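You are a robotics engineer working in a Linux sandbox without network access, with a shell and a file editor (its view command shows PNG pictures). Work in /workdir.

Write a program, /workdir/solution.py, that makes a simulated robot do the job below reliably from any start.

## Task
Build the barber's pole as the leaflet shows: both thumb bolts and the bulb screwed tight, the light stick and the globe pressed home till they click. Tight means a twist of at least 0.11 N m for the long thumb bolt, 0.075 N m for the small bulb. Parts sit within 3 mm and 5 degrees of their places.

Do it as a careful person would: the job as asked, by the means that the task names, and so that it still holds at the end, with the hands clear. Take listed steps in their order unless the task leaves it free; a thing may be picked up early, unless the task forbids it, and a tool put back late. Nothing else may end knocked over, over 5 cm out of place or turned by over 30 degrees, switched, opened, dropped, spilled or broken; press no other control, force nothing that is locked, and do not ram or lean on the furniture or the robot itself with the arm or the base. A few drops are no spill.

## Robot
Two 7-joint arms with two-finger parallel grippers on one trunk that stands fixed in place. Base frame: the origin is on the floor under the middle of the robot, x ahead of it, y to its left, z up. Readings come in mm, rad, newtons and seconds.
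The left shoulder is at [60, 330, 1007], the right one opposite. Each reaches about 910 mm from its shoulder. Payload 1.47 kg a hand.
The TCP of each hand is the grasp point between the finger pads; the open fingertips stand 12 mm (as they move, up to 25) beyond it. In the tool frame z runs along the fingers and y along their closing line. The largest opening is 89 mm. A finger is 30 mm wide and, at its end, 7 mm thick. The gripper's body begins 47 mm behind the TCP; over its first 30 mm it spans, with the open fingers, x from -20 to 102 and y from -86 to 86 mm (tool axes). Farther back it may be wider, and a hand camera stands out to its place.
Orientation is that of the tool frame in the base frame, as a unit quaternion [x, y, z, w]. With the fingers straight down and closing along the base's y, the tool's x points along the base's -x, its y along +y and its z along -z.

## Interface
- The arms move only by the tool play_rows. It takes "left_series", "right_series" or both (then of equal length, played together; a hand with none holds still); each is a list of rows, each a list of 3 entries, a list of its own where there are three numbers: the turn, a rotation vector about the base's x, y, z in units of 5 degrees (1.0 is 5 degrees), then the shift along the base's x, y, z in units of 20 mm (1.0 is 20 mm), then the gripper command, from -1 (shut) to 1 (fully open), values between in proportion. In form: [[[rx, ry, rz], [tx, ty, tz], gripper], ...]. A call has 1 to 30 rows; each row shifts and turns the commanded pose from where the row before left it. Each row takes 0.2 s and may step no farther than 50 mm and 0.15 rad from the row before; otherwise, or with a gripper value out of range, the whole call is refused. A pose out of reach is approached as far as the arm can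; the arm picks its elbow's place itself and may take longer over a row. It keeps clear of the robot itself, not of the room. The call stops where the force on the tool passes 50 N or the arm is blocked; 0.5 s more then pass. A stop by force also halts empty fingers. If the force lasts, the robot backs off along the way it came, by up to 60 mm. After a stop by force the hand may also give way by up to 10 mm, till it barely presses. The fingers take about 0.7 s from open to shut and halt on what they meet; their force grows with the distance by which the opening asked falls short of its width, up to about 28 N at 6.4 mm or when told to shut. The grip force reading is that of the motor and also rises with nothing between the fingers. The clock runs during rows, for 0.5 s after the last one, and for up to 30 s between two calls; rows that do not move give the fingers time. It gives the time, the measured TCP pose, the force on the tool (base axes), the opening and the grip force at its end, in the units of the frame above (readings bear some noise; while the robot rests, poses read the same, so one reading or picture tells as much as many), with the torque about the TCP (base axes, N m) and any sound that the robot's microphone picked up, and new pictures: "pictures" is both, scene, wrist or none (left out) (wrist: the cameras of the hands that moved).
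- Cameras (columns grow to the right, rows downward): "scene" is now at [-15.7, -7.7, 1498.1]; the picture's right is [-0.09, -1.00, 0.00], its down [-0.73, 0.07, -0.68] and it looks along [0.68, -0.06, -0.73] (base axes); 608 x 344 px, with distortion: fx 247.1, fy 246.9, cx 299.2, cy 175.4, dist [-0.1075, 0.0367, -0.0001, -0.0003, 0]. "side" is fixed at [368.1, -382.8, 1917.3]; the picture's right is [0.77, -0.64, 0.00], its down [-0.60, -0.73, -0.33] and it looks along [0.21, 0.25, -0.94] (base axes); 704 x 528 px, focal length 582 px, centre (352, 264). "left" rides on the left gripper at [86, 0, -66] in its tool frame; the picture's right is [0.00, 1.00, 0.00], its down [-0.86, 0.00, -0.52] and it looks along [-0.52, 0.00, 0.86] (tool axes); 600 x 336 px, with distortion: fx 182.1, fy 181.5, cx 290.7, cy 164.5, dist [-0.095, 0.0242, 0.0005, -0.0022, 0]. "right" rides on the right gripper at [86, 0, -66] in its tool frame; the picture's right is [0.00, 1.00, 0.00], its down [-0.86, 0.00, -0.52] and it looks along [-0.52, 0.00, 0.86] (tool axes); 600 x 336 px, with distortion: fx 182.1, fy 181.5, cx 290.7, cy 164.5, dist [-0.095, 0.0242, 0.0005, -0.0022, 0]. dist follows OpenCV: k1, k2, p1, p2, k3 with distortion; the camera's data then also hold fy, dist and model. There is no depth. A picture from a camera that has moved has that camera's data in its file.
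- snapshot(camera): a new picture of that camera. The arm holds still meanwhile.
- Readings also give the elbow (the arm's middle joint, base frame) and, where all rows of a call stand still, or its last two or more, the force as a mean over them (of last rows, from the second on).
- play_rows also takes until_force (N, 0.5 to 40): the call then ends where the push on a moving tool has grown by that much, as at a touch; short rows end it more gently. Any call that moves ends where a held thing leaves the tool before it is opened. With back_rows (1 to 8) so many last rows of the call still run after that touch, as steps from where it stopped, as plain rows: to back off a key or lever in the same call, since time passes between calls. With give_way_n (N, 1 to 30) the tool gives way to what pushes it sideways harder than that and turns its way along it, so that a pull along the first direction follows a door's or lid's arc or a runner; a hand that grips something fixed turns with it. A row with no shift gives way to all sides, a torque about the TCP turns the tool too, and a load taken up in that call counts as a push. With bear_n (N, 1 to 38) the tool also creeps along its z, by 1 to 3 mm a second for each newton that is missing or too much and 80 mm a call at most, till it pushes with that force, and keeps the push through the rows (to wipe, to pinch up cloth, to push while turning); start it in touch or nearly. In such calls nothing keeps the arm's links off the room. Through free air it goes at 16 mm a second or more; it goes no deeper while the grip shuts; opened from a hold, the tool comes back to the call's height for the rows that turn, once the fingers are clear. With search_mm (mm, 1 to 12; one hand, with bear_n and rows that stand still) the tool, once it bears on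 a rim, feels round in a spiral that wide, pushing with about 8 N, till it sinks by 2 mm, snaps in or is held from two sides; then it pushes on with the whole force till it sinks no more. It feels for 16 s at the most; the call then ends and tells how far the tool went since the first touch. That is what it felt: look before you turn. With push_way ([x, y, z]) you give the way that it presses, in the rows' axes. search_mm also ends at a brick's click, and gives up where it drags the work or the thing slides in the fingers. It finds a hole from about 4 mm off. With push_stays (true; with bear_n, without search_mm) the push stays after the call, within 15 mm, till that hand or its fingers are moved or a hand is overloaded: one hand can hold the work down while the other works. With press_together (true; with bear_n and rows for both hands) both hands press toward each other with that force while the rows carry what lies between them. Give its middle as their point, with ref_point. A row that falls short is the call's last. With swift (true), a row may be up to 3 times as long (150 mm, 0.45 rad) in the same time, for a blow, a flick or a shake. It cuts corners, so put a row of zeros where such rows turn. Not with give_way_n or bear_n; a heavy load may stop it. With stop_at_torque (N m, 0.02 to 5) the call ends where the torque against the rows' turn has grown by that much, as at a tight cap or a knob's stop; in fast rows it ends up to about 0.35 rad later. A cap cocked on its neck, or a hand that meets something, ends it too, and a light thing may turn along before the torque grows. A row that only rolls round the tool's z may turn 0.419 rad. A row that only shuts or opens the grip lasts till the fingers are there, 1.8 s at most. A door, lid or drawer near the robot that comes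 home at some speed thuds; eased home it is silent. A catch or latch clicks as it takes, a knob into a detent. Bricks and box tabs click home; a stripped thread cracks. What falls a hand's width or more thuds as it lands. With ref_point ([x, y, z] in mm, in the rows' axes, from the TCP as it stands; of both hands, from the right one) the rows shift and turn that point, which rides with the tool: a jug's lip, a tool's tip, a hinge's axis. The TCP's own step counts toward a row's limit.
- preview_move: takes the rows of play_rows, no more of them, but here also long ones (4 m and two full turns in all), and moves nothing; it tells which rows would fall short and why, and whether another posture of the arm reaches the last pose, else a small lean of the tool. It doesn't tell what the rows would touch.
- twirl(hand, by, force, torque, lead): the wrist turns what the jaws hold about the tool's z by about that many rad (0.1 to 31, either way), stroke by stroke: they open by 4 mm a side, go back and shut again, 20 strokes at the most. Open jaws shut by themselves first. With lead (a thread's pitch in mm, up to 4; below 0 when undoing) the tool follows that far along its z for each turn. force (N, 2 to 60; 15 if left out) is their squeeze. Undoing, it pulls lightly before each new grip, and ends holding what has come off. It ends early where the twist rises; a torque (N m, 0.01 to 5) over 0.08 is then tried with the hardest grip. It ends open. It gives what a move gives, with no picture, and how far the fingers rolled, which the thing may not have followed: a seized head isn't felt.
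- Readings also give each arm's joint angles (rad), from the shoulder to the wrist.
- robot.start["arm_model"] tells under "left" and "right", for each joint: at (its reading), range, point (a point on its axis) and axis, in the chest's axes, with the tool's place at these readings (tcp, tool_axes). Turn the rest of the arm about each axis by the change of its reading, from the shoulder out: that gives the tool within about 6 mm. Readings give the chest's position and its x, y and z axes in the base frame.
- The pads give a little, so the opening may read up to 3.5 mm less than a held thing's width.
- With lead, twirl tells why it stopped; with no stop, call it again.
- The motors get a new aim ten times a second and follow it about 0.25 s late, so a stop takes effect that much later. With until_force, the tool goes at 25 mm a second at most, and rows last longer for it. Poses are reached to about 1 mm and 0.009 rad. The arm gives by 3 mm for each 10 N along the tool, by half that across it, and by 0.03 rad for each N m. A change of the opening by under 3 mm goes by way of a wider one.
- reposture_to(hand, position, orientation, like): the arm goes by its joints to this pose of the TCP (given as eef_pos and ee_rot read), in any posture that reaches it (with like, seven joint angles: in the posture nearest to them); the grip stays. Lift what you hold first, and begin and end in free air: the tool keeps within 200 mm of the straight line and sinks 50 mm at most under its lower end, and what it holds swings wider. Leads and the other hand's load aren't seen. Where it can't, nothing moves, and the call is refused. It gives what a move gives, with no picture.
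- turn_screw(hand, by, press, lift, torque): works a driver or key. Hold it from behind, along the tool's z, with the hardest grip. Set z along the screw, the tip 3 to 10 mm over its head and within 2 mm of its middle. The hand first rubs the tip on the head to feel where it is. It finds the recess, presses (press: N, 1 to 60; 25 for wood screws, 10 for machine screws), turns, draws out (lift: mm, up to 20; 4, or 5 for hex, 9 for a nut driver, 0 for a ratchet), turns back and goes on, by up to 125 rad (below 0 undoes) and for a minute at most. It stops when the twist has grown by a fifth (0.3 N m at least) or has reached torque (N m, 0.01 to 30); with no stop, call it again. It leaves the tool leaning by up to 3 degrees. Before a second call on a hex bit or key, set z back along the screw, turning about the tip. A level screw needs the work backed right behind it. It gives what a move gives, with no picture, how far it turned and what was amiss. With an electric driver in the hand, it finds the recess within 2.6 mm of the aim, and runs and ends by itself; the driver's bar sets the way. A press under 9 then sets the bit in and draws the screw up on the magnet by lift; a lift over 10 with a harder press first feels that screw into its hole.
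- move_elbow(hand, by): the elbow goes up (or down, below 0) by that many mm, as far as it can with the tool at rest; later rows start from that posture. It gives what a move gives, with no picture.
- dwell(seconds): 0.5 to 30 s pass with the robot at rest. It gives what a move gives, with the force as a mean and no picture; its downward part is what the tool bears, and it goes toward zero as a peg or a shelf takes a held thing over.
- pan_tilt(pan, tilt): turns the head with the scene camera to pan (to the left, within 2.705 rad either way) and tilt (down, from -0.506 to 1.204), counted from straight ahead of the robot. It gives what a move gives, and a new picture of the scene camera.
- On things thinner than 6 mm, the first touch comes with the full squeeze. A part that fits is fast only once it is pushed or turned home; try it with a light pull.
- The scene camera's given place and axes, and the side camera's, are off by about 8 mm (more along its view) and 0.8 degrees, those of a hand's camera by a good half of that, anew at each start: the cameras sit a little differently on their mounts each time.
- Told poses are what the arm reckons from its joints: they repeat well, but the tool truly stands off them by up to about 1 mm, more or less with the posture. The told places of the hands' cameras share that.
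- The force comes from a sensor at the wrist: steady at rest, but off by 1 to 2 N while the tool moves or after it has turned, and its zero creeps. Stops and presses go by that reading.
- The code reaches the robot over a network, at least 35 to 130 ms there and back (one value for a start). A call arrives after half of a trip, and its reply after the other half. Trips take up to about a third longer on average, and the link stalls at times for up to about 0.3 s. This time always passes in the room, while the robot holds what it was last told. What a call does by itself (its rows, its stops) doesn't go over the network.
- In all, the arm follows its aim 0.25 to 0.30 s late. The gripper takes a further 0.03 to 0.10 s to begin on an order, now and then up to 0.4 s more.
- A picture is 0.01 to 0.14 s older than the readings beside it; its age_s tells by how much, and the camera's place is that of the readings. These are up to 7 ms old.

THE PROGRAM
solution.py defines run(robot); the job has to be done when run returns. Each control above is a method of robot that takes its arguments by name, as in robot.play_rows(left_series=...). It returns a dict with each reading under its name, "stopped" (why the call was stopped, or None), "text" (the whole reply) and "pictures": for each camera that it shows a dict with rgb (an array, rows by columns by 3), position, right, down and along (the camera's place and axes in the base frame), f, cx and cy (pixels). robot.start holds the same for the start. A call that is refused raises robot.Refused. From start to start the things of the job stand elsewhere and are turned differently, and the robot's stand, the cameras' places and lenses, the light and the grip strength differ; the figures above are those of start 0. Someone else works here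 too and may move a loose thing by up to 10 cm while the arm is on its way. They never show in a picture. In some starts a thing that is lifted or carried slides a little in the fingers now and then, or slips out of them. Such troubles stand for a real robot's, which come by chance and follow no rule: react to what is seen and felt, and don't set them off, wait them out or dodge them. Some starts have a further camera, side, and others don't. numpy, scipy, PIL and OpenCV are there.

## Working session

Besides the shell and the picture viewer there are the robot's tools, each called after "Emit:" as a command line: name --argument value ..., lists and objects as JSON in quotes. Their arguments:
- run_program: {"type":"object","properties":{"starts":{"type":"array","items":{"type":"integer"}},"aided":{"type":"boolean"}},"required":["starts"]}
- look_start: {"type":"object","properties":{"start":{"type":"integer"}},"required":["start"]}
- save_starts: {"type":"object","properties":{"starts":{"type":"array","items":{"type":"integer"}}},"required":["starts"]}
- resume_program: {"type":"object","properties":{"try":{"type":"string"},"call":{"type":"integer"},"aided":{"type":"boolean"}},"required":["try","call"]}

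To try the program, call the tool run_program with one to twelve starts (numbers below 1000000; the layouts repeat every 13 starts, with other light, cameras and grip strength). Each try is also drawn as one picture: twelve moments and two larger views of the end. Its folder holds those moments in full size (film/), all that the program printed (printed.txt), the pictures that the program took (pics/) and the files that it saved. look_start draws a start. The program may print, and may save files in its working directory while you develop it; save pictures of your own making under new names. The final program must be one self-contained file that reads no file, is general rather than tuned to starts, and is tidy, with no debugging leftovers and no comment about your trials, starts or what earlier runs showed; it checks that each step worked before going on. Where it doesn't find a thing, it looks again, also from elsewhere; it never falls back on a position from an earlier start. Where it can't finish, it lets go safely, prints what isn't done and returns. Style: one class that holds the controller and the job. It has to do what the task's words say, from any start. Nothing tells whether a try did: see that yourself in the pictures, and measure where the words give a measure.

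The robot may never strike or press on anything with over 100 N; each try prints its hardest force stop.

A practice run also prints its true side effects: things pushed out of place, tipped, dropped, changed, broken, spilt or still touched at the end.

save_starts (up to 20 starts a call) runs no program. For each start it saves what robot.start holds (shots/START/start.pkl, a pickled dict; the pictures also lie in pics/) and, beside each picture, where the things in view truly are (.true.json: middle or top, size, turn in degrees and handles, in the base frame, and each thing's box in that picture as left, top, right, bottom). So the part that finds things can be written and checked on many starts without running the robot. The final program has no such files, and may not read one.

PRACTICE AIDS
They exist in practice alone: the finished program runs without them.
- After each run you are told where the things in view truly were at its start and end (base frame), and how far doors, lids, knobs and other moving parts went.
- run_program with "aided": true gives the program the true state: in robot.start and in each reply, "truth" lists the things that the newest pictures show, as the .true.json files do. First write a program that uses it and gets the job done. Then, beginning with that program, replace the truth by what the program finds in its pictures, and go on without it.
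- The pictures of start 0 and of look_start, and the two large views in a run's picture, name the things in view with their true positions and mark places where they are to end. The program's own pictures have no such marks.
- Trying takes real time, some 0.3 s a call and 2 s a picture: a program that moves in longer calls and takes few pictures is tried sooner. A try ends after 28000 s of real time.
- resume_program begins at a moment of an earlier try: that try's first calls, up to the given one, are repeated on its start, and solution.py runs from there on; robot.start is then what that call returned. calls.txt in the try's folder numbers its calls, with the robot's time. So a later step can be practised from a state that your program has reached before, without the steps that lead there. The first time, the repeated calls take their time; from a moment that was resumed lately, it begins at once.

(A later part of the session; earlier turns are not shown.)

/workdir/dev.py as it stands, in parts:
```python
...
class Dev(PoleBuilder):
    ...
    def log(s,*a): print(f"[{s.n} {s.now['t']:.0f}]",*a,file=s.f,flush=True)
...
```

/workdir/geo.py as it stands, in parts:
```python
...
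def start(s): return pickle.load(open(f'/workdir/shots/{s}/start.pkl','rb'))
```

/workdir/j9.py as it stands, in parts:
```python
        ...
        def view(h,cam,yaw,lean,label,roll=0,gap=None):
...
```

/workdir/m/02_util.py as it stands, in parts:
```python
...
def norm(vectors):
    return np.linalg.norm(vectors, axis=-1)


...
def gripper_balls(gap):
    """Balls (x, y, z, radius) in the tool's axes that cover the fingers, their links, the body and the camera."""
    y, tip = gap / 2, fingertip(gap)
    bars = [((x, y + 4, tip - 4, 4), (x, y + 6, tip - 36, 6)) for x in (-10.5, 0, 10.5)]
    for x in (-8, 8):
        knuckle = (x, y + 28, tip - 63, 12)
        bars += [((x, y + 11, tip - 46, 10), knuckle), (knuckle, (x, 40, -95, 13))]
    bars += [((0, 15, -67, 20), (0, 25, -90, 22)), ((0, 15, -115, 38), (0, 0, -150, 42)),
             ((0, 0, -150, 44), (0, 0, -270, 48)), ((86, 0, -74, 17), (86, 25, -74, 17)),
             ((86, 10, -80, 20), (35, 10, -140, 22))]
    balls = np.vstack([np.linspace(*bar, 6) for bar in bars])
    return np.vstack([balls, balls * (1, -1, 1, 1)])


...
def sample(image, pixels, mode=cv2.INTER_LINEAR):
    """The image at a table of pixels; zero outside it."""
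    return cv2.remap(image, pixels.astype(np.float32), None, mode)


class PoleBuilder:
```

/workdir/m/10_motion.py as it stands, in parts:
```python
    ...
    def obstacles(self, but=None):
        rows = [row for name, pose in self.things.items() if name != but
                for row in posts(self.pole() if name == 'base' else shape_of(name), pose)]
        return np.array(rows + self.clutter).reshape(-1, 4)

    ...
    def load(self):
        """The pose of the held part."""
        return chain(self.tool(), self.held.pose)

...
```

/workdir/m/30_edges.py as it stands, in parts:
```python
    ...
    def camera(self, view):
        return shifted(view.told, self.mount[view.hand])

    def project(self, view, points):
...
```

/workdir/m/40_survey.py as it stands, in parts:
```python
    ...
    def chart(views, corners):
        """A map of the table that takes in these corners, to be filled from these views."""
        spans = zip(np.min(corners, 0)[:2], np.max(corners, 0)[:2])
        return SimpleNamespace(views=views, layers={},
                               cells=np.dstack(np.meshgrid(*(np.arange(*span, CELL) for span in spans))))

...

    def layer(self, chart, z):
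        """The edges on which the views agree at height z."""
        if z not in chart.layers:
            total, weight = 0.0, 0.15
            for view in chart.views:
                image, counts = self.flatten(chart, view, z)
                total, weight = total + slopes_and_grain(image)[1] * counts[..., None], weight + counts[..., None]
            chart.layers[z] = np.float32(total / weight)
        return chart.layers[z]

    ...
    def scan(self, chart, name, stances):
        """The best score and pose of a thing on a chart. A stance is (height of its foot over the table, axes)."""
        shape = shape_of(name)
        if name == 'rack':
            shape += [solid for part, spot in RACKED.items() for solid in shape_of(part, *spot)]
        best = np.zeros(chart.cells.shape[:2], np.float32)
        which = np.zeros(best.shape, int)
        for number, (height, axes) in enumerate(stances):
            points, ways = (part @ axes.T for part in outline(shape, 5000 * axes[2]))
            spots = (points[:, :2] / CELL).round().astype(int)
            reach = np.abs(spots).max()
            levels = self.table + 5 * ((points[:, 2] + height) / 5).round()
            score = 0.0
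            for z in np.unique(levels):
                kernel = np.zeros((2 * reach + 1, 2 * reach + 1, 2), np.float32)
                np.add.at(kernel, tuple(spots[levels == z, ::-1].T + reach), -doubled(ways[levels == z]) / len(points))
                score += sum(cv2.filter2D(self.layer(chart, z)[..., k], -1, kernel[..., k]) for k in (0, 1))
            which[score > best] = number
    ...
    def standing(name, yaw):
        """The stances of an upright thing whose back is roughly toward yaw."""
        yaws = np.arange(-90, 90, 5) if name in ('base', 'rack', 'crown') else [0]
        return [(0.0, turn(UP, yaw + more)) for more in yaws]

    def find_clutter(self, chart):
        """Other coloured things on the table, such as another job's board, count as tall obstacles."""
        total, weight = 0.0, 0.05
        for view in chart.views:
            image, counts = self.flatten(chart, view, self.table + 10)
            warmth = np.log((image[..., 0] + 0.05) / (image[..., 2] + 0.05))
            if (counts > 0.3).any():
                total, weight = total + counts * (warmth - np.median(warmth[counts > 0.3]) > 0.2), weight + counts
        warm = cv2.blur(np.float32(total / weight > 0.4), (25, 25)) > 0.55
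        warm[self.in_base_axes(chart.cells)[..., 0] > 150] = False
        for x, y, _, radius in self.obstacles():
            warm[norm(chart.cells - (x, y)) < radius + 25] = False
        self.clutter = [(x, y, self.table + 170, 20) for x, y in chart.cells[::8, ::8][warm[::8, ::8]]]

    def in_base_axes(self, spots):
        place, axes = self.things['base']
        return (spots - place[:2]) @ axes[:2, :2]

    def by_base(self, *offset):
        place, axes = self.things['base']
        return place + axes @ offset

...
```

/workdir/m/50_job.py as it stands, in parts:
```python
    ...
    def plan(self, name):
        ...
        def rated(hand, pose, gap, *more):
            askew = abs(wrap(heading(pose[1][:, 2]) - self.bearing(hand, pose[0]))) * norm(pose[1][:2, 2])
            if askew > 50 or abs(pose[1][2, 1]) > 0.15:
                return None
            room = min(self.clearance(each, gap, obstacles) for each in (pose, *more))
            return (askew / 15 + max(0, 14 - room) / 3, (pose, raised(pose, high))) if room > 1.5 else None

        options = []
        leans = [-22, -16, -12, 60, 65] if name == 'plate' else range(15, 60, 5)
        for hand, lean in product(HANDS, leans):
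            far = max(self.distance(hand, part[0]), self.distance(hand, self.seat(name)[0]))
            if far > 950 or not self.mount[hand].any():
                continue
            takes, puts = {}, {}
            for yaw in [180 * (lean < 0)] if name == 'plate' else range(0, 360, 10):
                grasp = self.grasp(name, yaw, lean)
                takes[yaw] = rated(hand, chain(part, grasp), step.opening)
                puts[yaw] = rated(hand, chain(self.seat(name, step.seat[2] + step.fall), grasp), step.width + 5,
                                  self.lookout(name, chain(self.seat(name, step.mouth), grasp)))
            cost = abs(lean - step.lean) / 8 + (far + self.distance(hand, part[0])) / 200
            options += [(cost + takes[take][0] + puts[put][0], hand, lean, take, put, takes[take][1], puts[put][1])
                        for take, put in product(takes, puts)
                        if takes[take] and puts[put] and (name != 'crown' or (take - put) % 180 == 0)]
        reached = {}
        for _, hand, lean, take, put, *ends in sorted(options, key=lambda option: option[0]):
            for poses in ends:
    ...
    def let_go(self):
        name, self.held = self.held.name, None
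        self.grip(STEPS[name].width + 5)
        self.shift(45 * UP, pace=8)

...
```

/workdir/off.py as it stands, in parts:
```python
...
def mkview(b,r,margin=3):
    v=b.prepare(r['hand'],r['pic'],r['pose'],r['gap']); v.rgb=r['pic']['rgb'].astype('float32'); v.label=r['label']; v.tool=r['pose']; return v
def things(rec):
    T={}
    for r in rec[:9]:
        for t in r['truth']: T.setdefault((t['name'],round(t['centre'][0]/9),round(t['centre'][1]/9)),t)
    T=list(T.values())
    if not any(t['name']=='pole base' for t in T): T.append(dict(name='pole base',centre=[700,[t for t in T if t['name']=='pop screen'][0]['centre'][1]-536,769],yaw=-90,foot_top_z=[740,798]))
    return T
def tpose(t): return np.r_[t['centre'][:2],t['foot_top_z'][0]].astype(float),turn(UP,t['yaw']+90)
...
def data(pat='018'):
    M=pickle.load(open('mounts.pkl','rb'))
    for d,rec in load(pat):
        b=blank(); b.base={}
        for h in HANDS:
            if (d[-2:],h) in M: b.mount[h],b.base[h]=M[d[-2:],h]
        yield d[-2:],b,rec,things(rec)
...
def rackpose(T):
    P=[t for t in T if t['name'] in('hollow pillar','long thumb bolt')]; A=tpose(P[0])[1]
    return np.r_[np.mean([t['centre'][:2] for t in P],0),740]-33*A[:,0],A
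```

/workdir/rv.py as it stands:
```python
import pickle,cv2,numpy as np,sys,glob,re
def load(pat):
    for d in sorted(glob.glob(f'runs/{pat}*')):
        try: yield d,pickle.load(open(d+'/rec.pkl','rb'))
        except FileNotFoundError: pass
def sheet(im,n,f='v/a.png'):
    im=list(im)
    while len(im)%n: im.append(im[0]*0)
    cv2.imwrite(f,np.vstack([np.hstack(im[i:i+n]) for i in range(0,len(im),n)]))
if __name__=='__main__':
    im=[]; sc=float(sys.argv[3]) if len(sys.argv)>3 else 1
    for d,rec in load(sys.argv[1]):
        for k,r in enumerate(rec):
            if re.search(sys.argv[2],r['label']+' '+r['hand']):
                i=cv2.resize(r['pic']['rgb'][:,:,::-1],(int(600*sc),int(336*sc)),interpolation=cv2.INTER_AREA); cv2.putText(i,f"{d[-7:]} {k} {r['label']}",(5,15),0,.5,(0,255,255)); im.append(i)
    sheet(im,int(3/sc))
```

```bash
        self.fitted[name] = np.subtract(self.fitted[name], thread.sink * UP)
        self.tightened.append(name)

    # ---------------------------------------------------------------- the job

    def build(self):
        self.find_everything()
        for name in STEPS:
            for _ in range(5):
                try:
                    self.fit(name)
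                    break
                except LookupError as trouble:
                    print(trouble)
                    self.relocate(name)
            else:
                raise RuntimeError(f'the {name} could not be taken')
            if name in THREADS and name != 'bolt 1':
                for part in THREADS:
                    if part in self.fitted and part not in self.tightened:
                        self.screw(part)
        self.park()

    def note(self, *a): pass


def run(robot):
    PoleBuilder(robot).build()
E
cat > dev.py <<'E'


import pickle,time,traceback
np.set_printoptions(precision=1,suppress=True,linewidth=200)
NAMES={'base':'pole base','ring':'drive ring','stick':'light stick','drum':'striped drum','bush':'top bush','tube':'clear tube','collar':'brass collar','pillar':'hollow pillar','crown':'pole crown','bolt':'long thumb bolt','bulb':'small bulb','globe':'white globe','plate':'name plate'}
class Dev(PoleBuilder):
    def __init__(s,robot):
        s.f=open('log.txt','w'); s.rec=[]; s.n=0; s.notes=[]; s.truth=[]; s.last={}; s.states={}; s.cur=''; s.pecks={}
        super().__init__(robot)
    def log(s,*a): print(f"[{s.n} {s.now['t']:.0f}]",*a,file=s.f,flush=True)
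    def tr(s,name,p):
        T=[t for t in s.truth if t['name']==NAMES.get(name.split()[0])]
        if not T: return ''
        t=min(T,key=lambda t:norm(np.array(t['centre'][:2])-p[:2]))
        return f"T{np.r_[t['centre'][:2],t['foot_top_z'][0]]-p} y{t['yaw']+90:.0f} t{t['tilt']}"
    def watch(s,o):
        if 'truth' not in o: return
        s.truth=o['truth']
        for t in s.truth:
            if t['name'] in('hollow pillar','long thumb bolt') or t['name'] not in NAMES.values(): continue
            c=np.array(t['centre']); l=s.last.get(t['name']); s.last[t['name']]=c
            if l is not None and norm(c-l)>2.5 and not (s.held and NAMES[s.held.name.split()[0]]==t['name']): s.log('  MOVED',t['name'],l,c,'tilt',t['tilt'],'tcp',s.tool()[0])
    def call(s,control,**k):
        s.n+=1; held=s.held
        try: super().call(control,**k)
        except s.robot.Refused as e: s.log('REFUSED',control,e); raise
        finally:
            o=s.now; h=s.hand; s.watch(o)
            if o.get('heard'): s.log('  HEARD',o['heard'])
            if 'until_force' in k: s.pecks[s.cur]=s.pecks.get(s.cur,0)+1
            s.log('   .',h[0],control[:4],{a:b for a,b in k.items() if a in('until_force','give_way_n')} or '',s.tool()[0],'F',np.array(o[h+'_force']),'Tz',o[h+'_torque'][2],'gap',s.gap(),o[h+'_finger_force'],'j3',o[h+'_joint angles'][2],f"foot {relative(s.things['base'],s.load())[0]} {s.tr(s.held.name,s.load()[0])}" if s.held else '',('STOP '+o['stopped'][:14 if 'until_force' in k else 150]) if o['stopped'] else '')
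    def look(s):
        s.n+=1; o=s.robot.snapshot(camera=s.hand); s.watch(o); p=o['pictures'][s.hand]
        s.rec.append(dict(label=f'{s.n} {s.cur}',hand=s.hand,pose=s.tool(),gap=s.gap(),pic=p,truth=s.truth,mount=s.mount[s.hand].copy(),notes=[]))
        return s.prepare(s.hand,p,s.tool(),s.gap())
    def note(s,tag,name,score,pose,shape=None,behind=()):
        s.log(tag,name,f'{score:.2f}',pose[0],'tilt',np.degrees(pose[1][:2,2]),f'yaw {heading(pose[1][:,0]):.1f}',s.tr(name,pose[0]))
        s.rec[-1]['notes'].append((tag,name,score,pose,shape or shape_of(name),behind))
    def scan(s,chart,name,st):
        t=time.time(); r=super().scan(chart,name,st); s.log('scan',name,f'{r[0]:.2f}',r[1][0],r[1][1][:,2],f'yaw {heading(r[1][1][:,0]):.0f}',s.tr(name,r[1][0]),f'{time.time()-t:.1f}s'); return r
    def fit_mount(s,h,V,*a):
        r=super().fit_mount(h,V,*a); s.log('mount',h,len(V),s.mount[h],r[0],f'{heading(r[1][:,0]):.1f}'); return r
    def save(s,key):
        s.states[key]=(s.n,pickle.dumps({k:getattr(s,k) for k in('mount','jaws','hand','table','things','clutter','fitted','tightened')}))
    def plan(s,name):
        s.cur=name; s.save(name); t=time.time(); r=super().plan(name); s.log('PLAN',name,r.hand,f'lean {np.degrees(np.arccos(-r.put[1][2,2])):.0f}',f"take {heading((s.things[name][1]@r.take[1])[:,2]):.0f} put {heading(r.put[1][:,2]):.0f} {time.time()-t:.1f}s clutter {len(s.clutter)}"); return r
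    def screw(s,name):
        s.cur='screw '+name; s.save(s.cur); s.log('SCREW',name); super().screw(name)
def run(robot):
    b=Dev(robot)
    try: b.build(); print('done',{k:v for k,v in b.pecks.items() if v>3})
    except Exception as e: traceback.print_exc(file=b.f); print('FAILED',b.cur,repr(e)[:150])
    b.f.close(); pickle.dump(b.rec,open('rec.pkl','wb')); pickle.dump(b.states,open('states.pkl','wb'))
E
cat > t5.py <<'E'
from off import *
S=pickle.load(open('shots/5/start.pkl','rb'))
for s,b0,rec,T in data():
    if len(sys.argv)>1 and s not in sys.argv[1:]: continue
    b=PoleBuilder(SimpleNamespace(start=S)); b.mount=b0.mount
    b.things['base']=tpose([t for t in T if t['name']=='pole base'][0]); b.things['rack']=rackpose(T)
    for n in TINTS:
        if n in NAMES: b.things[n]=tpose([t for t in T if t['name']==NAMES[n]][0])
    for name, spot in RACKED.items(): b.things[name]=chain(b.things['rack'],(np.array(spot),np.eye(3)))
    b.clutter=[(*b.by_base(-40+x,570+y,0)[:2],910,20) for x in(-50,-25,0,25,50) for y in(-50,0,50)]
    o=s; t0=time.time()
    for n in STEPS:
        try:
            r=b.plan(n); ob=b.obstacles(n); g=chain(b.things[n],r.take); p=chain(b.seat(n,STEPS[n].seat[2]+STEPS[n].fall),r.put)
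            o+=f" |{n[:3]} {r.hand[0]}{np.degrees(np.arcsin(r.put[1][2,0])):.0f} {wrap(heading(g[1][:,2])-b.bearing(r.hand,g[0])):.0f},{wrap(heading(p[1][:,2])-b.bearing(r.hand,p[0])):.0f} c{min(99,b.clearance(g,STEPS[n].opening,ob)):.0f},{b.clearance(p,STEPS[n].width+5,ob):.0f}"
        except RuntimeError as e: o+=f' |{n} NONE'
        b.things.pop(n); b.fitted[n]=STEPS[n].seat
    print(o,'%.0fs'%(time.time()-t0))
E
python t5.py
```

```text
13 |rin l30 -3,-17 c57,8 |sti r30 1,-1 c34,76 |dru l30 -1,3 c55,15 |bus l30 1,3 c16,6 |tub r30 -0,-1 c99,9 |col l55 -4,3 c46,5 |pillar 1 NONE |pil r30 45,73 c15,4 |cro r30 -2,-1 c37,22 |bol r30 20,-4 c14,6 |bol r30 -5,3 c49,6 |bul r30 -3,-1 c47,15 |glo r30 3,20 c48,15 |pla r60 8,-22 c10,7 10s
14 |rin l30 3,0 c25,6 |sti r30 3,-4 c37,76 |dru l45 -2,0 c37,15 |bus l30 -3,0 c55,6 |tub l30 0,0 c99,9 |col l55 -4,0 c78,5 |pillar 1 NONE |pil r30 19,69 c15,4 |cro l30 5,-50 c91,22 |bol r30 -5,2 c14,6 |bol r30 1,-1 c81,6 |bul r30 -4,-4 c56,15 |glo r30 19,16 c20,15 |pla r60 -20,-26 c10,7 11s
15 |rin l30 1,-3 c29,6 |sti r30 -4,2 c41,76 |dru l30 6,-3 c15,15 |bus l30 1,-3 c22,6 |tub l30 3,-3 c32,9 |col l55 -3,-3 c99,5 |pillar 1 NONE |pil r35 12,66 c16,3 |cro l30 -72,7 c45,22 |bol r30 -2,-1 c14,6 |bol r30 4,5 c81,6 |bul r30 -1,2 c60,15 |glo r30 4,12 c60,15 |pla r60 -17,-30 c10,7 11s
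16 |rin l30 3,-3 c31,6 |sti r30 1,2 c41,76 |dru r30 1,2 c72,15 |bus l35 36,-3 c12,6 |tub l30 -2,-3 c99,9 |col l55 5,-3 c57,5 |pillar 1 NONE |pil r35 17,66 c16,3 |cro l30 9,-44 c39,22 |bol r30 2,-1 c14,6 |bol r30 -2,5 c81,6 |bul r35 0,2 c54,15 |glo r30 -1,12 c61,15 |pla r60 -12,-30 c10,7 10s
17 |rin r30 5,-1 c14,6 |sti r35 -1,-1 c34,76 |dru r30 2,-1 c81,15 |bus r15 48,-1 c2,6 |tub r30 -3,-1 c99,9 |col r55 -1,-1 c84,5 |pil r20 5,55 c16,4 |pil r15 47,64 c15,6 |cro r30 -59,10 c82,22 |bol r30 8,5 c14,6 |bol r30 -1,4 c81,6 |bul r30 2,-1 c99,15 |glo r30 -3,9 c35,15 |pla r-12 -10,-34 c13,6 5s
18 |rin r30 -4,2 c21,6 |sti r30 3,2 c37,76 |dru l30 3,-3 c99,15 |bus l30 1,-3 c37,6 |tub l30 2,-3 c32,9 |col l55 4,-3 c51,5 |pillar 1 NONE |pil r35 28,66 c16,3 |cro l30 0,-44 c75,22 |bol r30 13,-1 c14,6 |bol r30 -1,5 c81,6 |bul r30 1,2 c63,15 |glo r45 2,12 c45,16 |pla r60 0,-30 c10,7 12s
19 |rin l30 -3,-17 c41,8 |sti r30 3,-1 c37,76 |dru l30 -1,3 c76,15 |bus r30 5,-1 c72,6 |tub l30 5,3 c82,9 |col l55 1,3 c99,5 |pillar 1 NONE |pil r30 37,73 c15,4 |cro r30 7,-71 c74,22 |bol r30 12,-4 c14,6 |bol r30 -4,3 c81,6 |bul r35 14,-1 c15,15 |glo r30 -4,20 c67,15 |pla r60 -2,-22 c10,7 10s
20 |rin l30 -0,0 c36,6 |sti r30 -2,-4 c37,76 |dru l30 3,0 c95,15 |bus l30 -2,0 c68,6 |tub l30 4,0 c99,9 |col l55 2,0 c99,5 |pillar 1 NONE |pil r30 33,69 c15,4 |cro l30 -22,60 c51,22 |bol r30 9,2 c14,6 |bol r30 4,-1 c81,6 |bul r30 -3,-4 c60,15 |glo r40 -5,16 c63,16 |pla r60 -5,-26 c10,7 11s
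21 |rin r30 -4,-1 c29,6 |sti r30 4,-1 c41,57 |dru l30 -2,3 c84,15 |bus l30 5,3 c20,6 |tub l30 1,3 c26,9 |col l55 1,3 c30,5 |pillar 1 NONE |pil r30 29,73 c15,4 |cro l30 0,3 c99,22 |bol r30 4,-4 c14,6 |bol r30 -1,3 c29,6 |bul r30 -1,-1 c75,15 |glo r30 -3,20 c43,15 |pla r60 -10,-22 c10,7 12s
22 |rin l30 -58,-3 c14,6 |sti r30 -0,2 c41,72 |dru r30 21,2 c15,15 |bus l30 -3,-3 c54,6 |tub l30 4,-3 c99,9 |col l55 21,-3 c17,5 |pillar 1 NONE |pil r35 15,66 c16,3 |cro l30 4,-3 c71,22 |bol r30 1,-1 c14,6 |bol r30 -3,5 c29,6 |bul r35 -3,2 c79,15 |glo r30 4,12 c75,15 |pla r60 -13,-30 c10,7 12s
23 |rin l30 20,-3 c17,6 |sti r30 -5,2 c31,76 |dru l30 5,-3 c43,15 |bus r35 11,2 c6,6 |tub l30 2,-3 c56,9 |col l55 -0,-3 c84,5 |pillar 1 NONE |pil r35 5,66 c14,3 |cro l30 9,-54 c19,22 |bol r30 12,-1 c14,6 |bol r35 -2,5 c81,6 |bul r30 12,2 c18,15 |glo r30 1,12 c54,15 |pla l60 7,29 c10,7 15s
24 |rin l30 -2,-3 c18,6 |sti r30 -2,2 c34,76 |dru l30 3,-3 c99,15 |bus l30 4,-3 c40,6 |tub l30 41,-3 c16,9 |col l55 -0,-3 c75,5 |pillar 1 NONE |pil r35 -5,66 c16,3 |cro l30 7,-14 c87,22 |bol r30 -10,-1 c14,6 |bol r30 -4,5 c81,6 |bul r30 4,2 c99,15 |glo r30 -3,12 c46,15 |pla r60 -36,-30 c10,7 11s
25 |rin l30 -23,0 c16,6 |sti r30 -3,-4 c34,76 |dru l30 3,0 c71,15 |bus l30 2,0 c42,6 |tub l30 -2,0 c99,9 |col l55 -3,0 c83,5 |pillar 1 NONE |pil r30 5,69 c15,4 |cro l30 9,-20 c29,22 |bol r30 -9,2 c14,6 |bol r30 -2,-1 c81,6 |bul r30 -4,-4 c41,15 |glo r30 2,16 c71,15 |pla r60 -34,-26 c10,7 12s
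```

```bash
cd /workdir && python - <<'E'
s=open('m/01_shapes.py').read()
for a,b in (("33, 60,","33, 52,"),("38, 64,","38, 52,"),("50, 76,","50, 66,"),("59, 85,","59, 75,"),("23, 70,","23, 62,"),("22, 50,","22, 40,"),("56, 85,","56, 74,"),("50, 70,","50, 66,")): s=s.replace(a,b)
open('m/01_shapes.py','w').write(s)
s=open('m/02_util.py').read()
s=s.replace("((x, y + 4, tip - 4, 4), (x, y + 6, tip - 36, 6)) for x in (-10.5, 0, 10.5)","((x, y + 3.5, tip - 3.5, 3.5), (x, y + 5.5, tip - 36, 5.5)) for x in (-11, 0, 11)")
open('m/02_util.py','w').write(s)
s=open('m/50_job.py').read()
s=s.replace("step.width + 5,","step.width + 4,").replace("width + 5)","width + 4)").replace("range(15, 60, 5)","range(10, 60, 5)").replace("room > 1.5","room > 0.5")
s=s.replace("askew / 15 + max(0, 14 - room) / 3","(askew / 20) ** 2 + max(0, 14 - room) / 3")
open('m/50_job.py','w').write(s)
E
python t5.py 16 17 18 23; cat m/*.py dev.py > solution.py
```

```text
16 |rin l30 3,7 c34,7 |sti r30 1,2 c41,76 |dru l30 -3,-3 c71,15 |bus l30 36,-3 c13,5 |tub l30 -2,-3 c99,9 |col l55 5,-3 c58,5 |pil r30 1,-21 c20,1 |pil r30 27,-15 c16,1 |cro l30 29,-24 c33,22 |bol r30 2,9 c15,6 |bol r30 -2,-5 c81,6 |bul r35 0,2 c54,15 |glo r30 -1,12 c61,15 |pla r60 -12,-30 c9,7 11s
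17 |rin r30 5,20 c14,8 |sti r35 -1,-1 c33,76 |dru r30 2,-1 c81,15 |bus r10 -2,-1 c9,6 |tub r30 -3,-1 c99,9 |col r55 -1,-1 c80,5 |pil r30 5,-25 c15,1 |pil r30 37,-16 c16,1 |cro r30 -39,30 c80,22 |bol r30 8,5 c15,6 |bol r30 -1,4 c81,6 |bul r30 2,-1 c99,15 |glo r30 -3,9 c41,15 |pla r-12 -10,-34 c10,6 7s
18 |rin r30 -4,-8 c23,7 |sti r30 3,2 c37,76 |dru l30 3,-3 c99,15 |bus l30 1,-3 c33,5 |tub l30 2,-3 c36,9 |col l55 4,-3 c52,5 |pil r30 2,-21 c15,1 |pil r30 38,-15 c16,1 |cro l30 20,-24 c64,22 |bol r30 13,9 c15,6 |bol r30 -1,-5 c81,6 |bul r30 1,2 c62,15 |glo r45 2,12 c48,16 |pla r60 0,-30 c9,7 12s
23 |rin l30 20,7 c17,7 |sti r30 -5,2 c31,76 |dru l30 5,-3 c43,15 |bus r35 11,2 c6,5 |tub l30 2,-3 c59,9 |col l55 -0,-3 c79,5 |pil r30 -1,-21 c19,1 |pil r30 5,-15 c15,1 |cro l30 29,-34 c15,22 |bol r30 12,9 c14,6 |bol r35 -2,-5 c81,6 |bul r30 2,2 c16,15 |glo r30 1,12 c54,15 |pla l60 7,29 c9,7 16s
```

Emit:
run_program --starts '[5]' --aided true

```text
start 5: the program ran to its end; ended at 172 s after 119 calls; force stops 0; side effects: none; picture: runs/019_start5/film.png
truly, at the start (base frame, mm): drive ring middle [649.0, -129.0, 750.0], turned -35.0 degrees; striped drum middle [538.0, 166.0, 799.0], turned -66.0 degrees; top bush middle [554.0, 321.0, 748.0], turned -30.0 degrees; clear tube middle [807.0, 436.0, 815.0], turned 110.0 degrees; brass collar middle [632.0, 332.0, 749.0], turned 94.0 degrees; hollow pillar middle [739.0, -300.0, 820.0], turned -80.0 degrees; hollow pillar middle [749.0, -351.0, 820.0], turned -80.0 degrees; pole crown middle [670.0, 188.0, 759.0], turned 147.0 degrees; name plate middle [660.0, -229.0, 766.0], turned -80.0 degrees; light stick middle [686.0, -363.0, 813.0], turned -80.0 degrees; long thumb bolt middle [721.0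, -198.0, 835.0], turned -80.0 degrees; long thumb bolt middle [730.0, -249.0, 835.0], turned -80.0 degrees; small bulb middle [559.0, -34.0, 761.0], turned -8.0 degrees; white globe middle [862.0, -90.0, 772.0], turned 129.0 degrees; pole base middle [700.0, 10.0, 769.0], turned -90.0 degrees
truly, at the end (base frame, mm): drive ring middle [649.0, -129.0, 750.0], turned -35.0 degrees; striped drum middle [538.0, 166.0, 799.0], turned -66.0 degrees; top bush middle [554.0, 321.0, 748.0], turned -30.0 degrees; clear tube middle [807.0, 436.0, 815.0], turned 110.0 degrees; brass collar middle [632.0, 332.0, 749.0], turned 94.0 degrees; hollow pillar middle [739.0, -300.0, 820.0], turned -80.0 degrees; hollow pillar middle [749.0, -351.0, 820.0], turned -80.0 degrees; pole crown middle [670.0, 188.0, 759.0], turned 147.0 degrees; name plate middle [660.0, -229.0, 766.0], turned -80.0 degrees; light stick middle [686.0, -363.0, 813.0], turned -80.0 degrees; long thumb bolt middle [721.0, -198.0, 835.0], turned -80.0 degrees; long thumb bolt middle [730.0, -249.0, 835.0], turned -80.0 degrees; small bulb middle [559.0, -34.0, 761.0], turned -8.0 degrees; white globe middle [862.0, -90.0, 772.0], turned 129.0 degrees; pop screen middle [660.0, 546.0, 824.0], turned -90.0 degrees; square post middle [690.0, 604.0, 819.0], turned -90.0 degrees
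FAILED  RuntimeError('not to be seen: ring')
```

```bash
cd /workdir && grep -v '   \. ' runs/019_start5/log.txt | head -30; grep STOP runs/019_start5/log.txt | head
```

```text
[3 5] scan base 0.55 [706.5   5.5 740. ] [0. 0. 1.] yaw 0  6.4s
[5 15] scan base 0.62 [698.8  14.1 740. ] [0. 0. 1.] yaw 0  7.4s
[10 26] scan base 0.73 [701.3   4.1 740. ] [0. 0. 1.] yaw 0 T[-1.3  5.9  0. ] y0 t0 1.3s
[25 43] mount left 4 [-2.9 -1.3  0.6 -1.1  0.   0.3] [699.4   9.6 740. ] -0.1
[42 65] mount right 4 [ 5.  -4.8  2.7 -0.8 -0.7  0.2] [700.7  10.9 740.1] -0.3
[69 95] scan rack 0.52 [ 701.9 -278.6  740. ] [0. 0. 1.] yaw 10  42.8s
[69 95] scan collar 0.82 [630.4 332.4 740. ] [0. 0. 1.] yaw -0 T[ 1.6 -0.4  0. ] y184 t0 1.3s
[69 95] scan drum 0.71 [538.4 166.9 740. ] [0. 0. 1.] yaw -0 T[-0.4 -0.9  0. ] y24 t0 1.2s
[69 95] scan ring 0.13 [555.9 -37.6 740. ] [0. 0. 1.] yaw -0 T[ 93.1 -91.4   0. ] y55 t0 1.6s
[69 95] scan bush 0.72 [553.4 321.4 740. ] [0. 0. 1.] yaw -0 T[ 0.6 -0.4  0. ] y60 t0 1.2s
[69 95] scan crown 0.56 [669.9 188.9 740. ] [0. 0. 1.] yaw 57 T[ 0.1 -0.9  0. ] y237 t0 8.3s
[69 95] scan globe 0.69 [860.9 -86.1 740. ] [0. 0. 1.] yaw -0 T[ 1.1 -3.9  0. ] y219 t0 0.7s
[69 95] scan tube 0.65 [804.4 431.4 740. ] [0. 0. 1.] yaw -0 T[2.6 4.6 0. ] y200 t0 0.7s
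[69 95] scan bulb 0.61 [557.9 -30.6 740. ] [0. 0. 1.] yaw -0 T[ 1.1 -3.4  0. ] y82 t0 0.7s
[87 142] scan ring 0.10 [557.9 -43.6 740. ] [0. 0. 1.] yaw -0 T[ 91.1 -85.4   0. ] y55 t0 1.7s
[119 171] scan ring 0.06 [498.4 168.4 740. ] [0. 0. 1.] yaw -0 T[ 150.6 -297.4    0. ] y55 t0 1.6s
Traceback (most recent call last):
  File "solution.py", line 1105, in run
    try: b.build(); print('done',{k:v for k,v in b.pecks.items() if v>3})
         ~~~~~~~^^
  File "solution.py", line 1033, in build
    self.find_everything()
    ~~~~~~~~~~~~~~~~~~~~^^
  File "solution.py", line 729, in find_everything
    raise RuntimeError('not to be seen: ' + ', '.join(name for name in TINTS if name not in self.things))
RuntimeError: not to be seen: ring
```

```bash
cd /workdir && python - <<'E'
s=open('m/40_survey.py').read()
a=s.index("        return SimpleNamespace(views=views, layers={},"); b=s.index("    def layer(")
s=s[:a]+'''        knots = np.dstack(np.meshgrid(*(np.arange(*span, 4 * CELL) for span in spans)))
        return SimpleNamespace(views=views, layers={}, knots=knots, cells=cv2.resize(knots, None, fx=4, fy=4))

    def flatten(self, chart, view, z):
        """A view as if all of it lay at height z, and how much each cell of that counts."""
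        points = np.dstack([chart.knots, np.full(chart.knots.shape[:2], z)])
        sight = self.camera(view)[0] - points
        pixels, steep = (cv2.resize(np.float32(table), None, fx=4, fy=4)
                         for table in (self.project(view, points), (sight[..., 2] / norm(sight)).clip(0) ** 4))
        return sample(view.image, pixels), sample(view.free, pixels) * steep

'''+s[b:]
s=s.replace("warm = cv2.blur(np.float32(total / weight > 0.4), (25, 25)) > 0.55","self.dbg = total / weight\n        warm = cv2.dilate(cv2.blur(np.float32(total / weight > 0.3), (41, 41)), np.ones((9, 9))) > 0.55")
open('m/40_survey.py','w').write(s)
E
cat > t6.py <<'E'
from off import *
S=pickle.load(open('shots/5/start.pkl','rb')); im=[]
for s,b0,rec,T in data():
    b=PoleBuilder(SimpleNamespace(start=S)); b.mount=b0.mount
    b.things['base']=tpose([t for t in T if t['name']=='pole base'][0]); b.things['rack']=rackpose(T)
    ch=b.chart([mkview(b,r) for r in rec if r['hand'] in b0.base and r['label']=='survey'],[b.by_base(x, y, 0) for x in (-230, 300) for y in (-560, 660)])
    b.find_clutter(ch); i=cv2.cvtColor((b.dbg*255).astype('uint8'),cv2.COLOR_GRAY2BGR)
    for x,y,_,r in b.clutter: cv2.circle(i,tuple(((np.array([x,y])-ch.cells[0,0])/2).astype(int)),1,(0,0,255),-1)
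    im.append(cv2.resize(i.transpose(1,0,2)[::-1,::-1],(450,200)))
    if s=='13': t=time.time(); print(b.scan(ch,'rack',b.standing('rack',0))[0],time.time()-t)
sheet(im,4)
E
python t6.py
```

```text
0.5072295189350224 35.12595844268799
```

View /workdir/v/a.png

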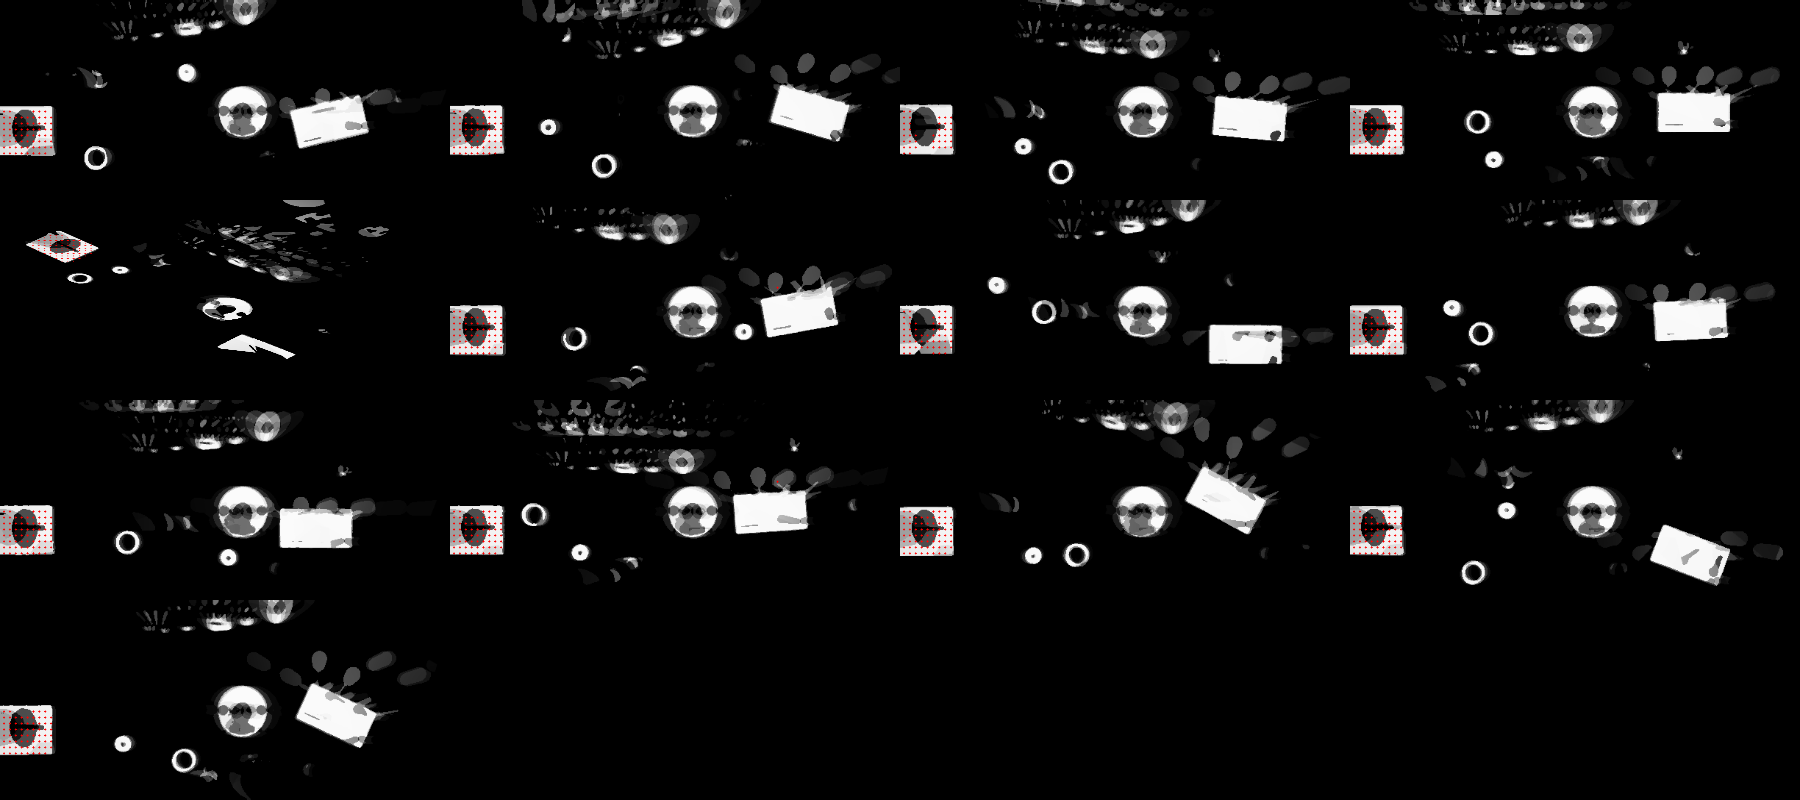

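```bash
cd /workdir && python - <<'E'
s=open('m/40_survey.py').read()
a=s.index("        self.dbg = total / weight"); b=s.index("        self.clutter = [")
s=s[:a]+'''        warm = np.float32(total / weight > 0.3)
        warm[self.in_base_axes(chart.cells)[..., 0] > 90] = 0
        for x, y, _, radius in self.obstacles():
            warm[norm(chart.cells - (x, y)) < radius + 30] = 0
        warm = cv2.dilate(cv2.blur(warm, (41, 41)), np.ones((9, 9))) > 0.55
'''+s[b:]
s=s.replace("""            spots = (points[:, :2] / CELL)""","""            points, ways = points[abs(ways[:, 2]) < 0.5], ways[abs(ways[:, 2]) < 0.5]
            spots = (points[:, :2] / CELL)""")
open('m/40_survey.py','w').write(s)
E
cat m/*.py dev.py > solution.py
cat > lg.sh <<'E'
#!/bin/bash
# lg.sh RUN : main lines
grep -v '   \. ' runs/$1*/log.txt | cut -c1-170
E
chmod +x lg.sh
```

```text
(no output)
```

Emit:
run_program --starts '[5]' --aided true

```text
start 5: the program ran to its end; ended at 1175 s after 897 calls; force stops 0; side effects: bp globe is still touched; picture: runs/020_start5/film.png
truly, at the start (base frame, mm): drive ring middle [649.0, -129.0, 750.0], turned -35.0 degrees; striped drum middle [538.0, 166.0, 799.0], turned -66.0 degrees; top bush middle [554.0, 321.0, 748.0], turned -30.0 degrees; clear tube middle [807.0, 436.0, 815.0], turned 110.0 degrees; brass collar middle [632.0, 332.0, 749.0], turned 94.0 degrees; hollow pillar middle [739.0, -300.0, 820.0], turned -80.0 degrees; hollow pillar middle [749.0, -351.0, 820.0], turned -80.0 degrees; pole crown middle [670.0, 188.0, 759.0], turned 147.0 degrees; name plate middle [660.0, -229.0, 766.0], turned -80.0 degrees; light stick middle [686.0, -363.0, 813.0], turned -80.0 degrees; long thumb bolt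 middle [721.0, -198.0, 835.0], turned -80.0 degrees; long thumb bolt middle [730.0, -249.0, 835.0], turned -80.0 degrees; small bulb middle [559.0, -34.0, 761.0], turned -8.0 degrees; white globe middle [862.0, -90.0, 772.0], turned 129.0 degrees; pole base middle [700.0, 10.0, 769.0], turned -90.0 degrees
truly, at the end (base frame, mm): drive ring middle [701.0, 12.0, 793.0], turned -27.0 degrees; striped drum middle [701.0, 11.0, 847.0], turned -77.0 degrees; top bush middle [701.0, 11.0, 908.0], turned -62.0 degrees; clear tube middle [700.0, 12.0, 851.0], turned 65.0 degrees; brass collar middle [700.0, 12.0, 785.0], turned 68.0 degrees; hollow pillar middle [700.0, -33.0, 855.0], turned -112.0 degrees; hollow pillar middle [701.0, 57.0, 855.0], turned -67.0 degrees; pole crown middle [700.0, 12.0, 939.0], turned 89.0 degrees; name plate middle [660.0, -229.0, 766.0], turned -80.0 degrees; light stick middle [700.0, 11.0, 847.0], turned -51.0 degrees; long thumb bolt middle [699.0, -34.0, 865.0], turned -78.0 degrees; long thumb bolt middle [701.0, 56.0, 865.0], turned -84.0 degrees; small bulb middle [700.0, 12.0, 966.0], turned -11.0 degrees; white globe middle [646.0, -20.0, 1038.0], turned 137.0 degrees; pole base middle [700.0, 11.0, 769.0], turned -91.0 degrees; pop screen middle [660.0, 546.0, 824.0], turned -90.0 degrees
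FAILED globe RuntimeError('the globe does not go into its place')
```

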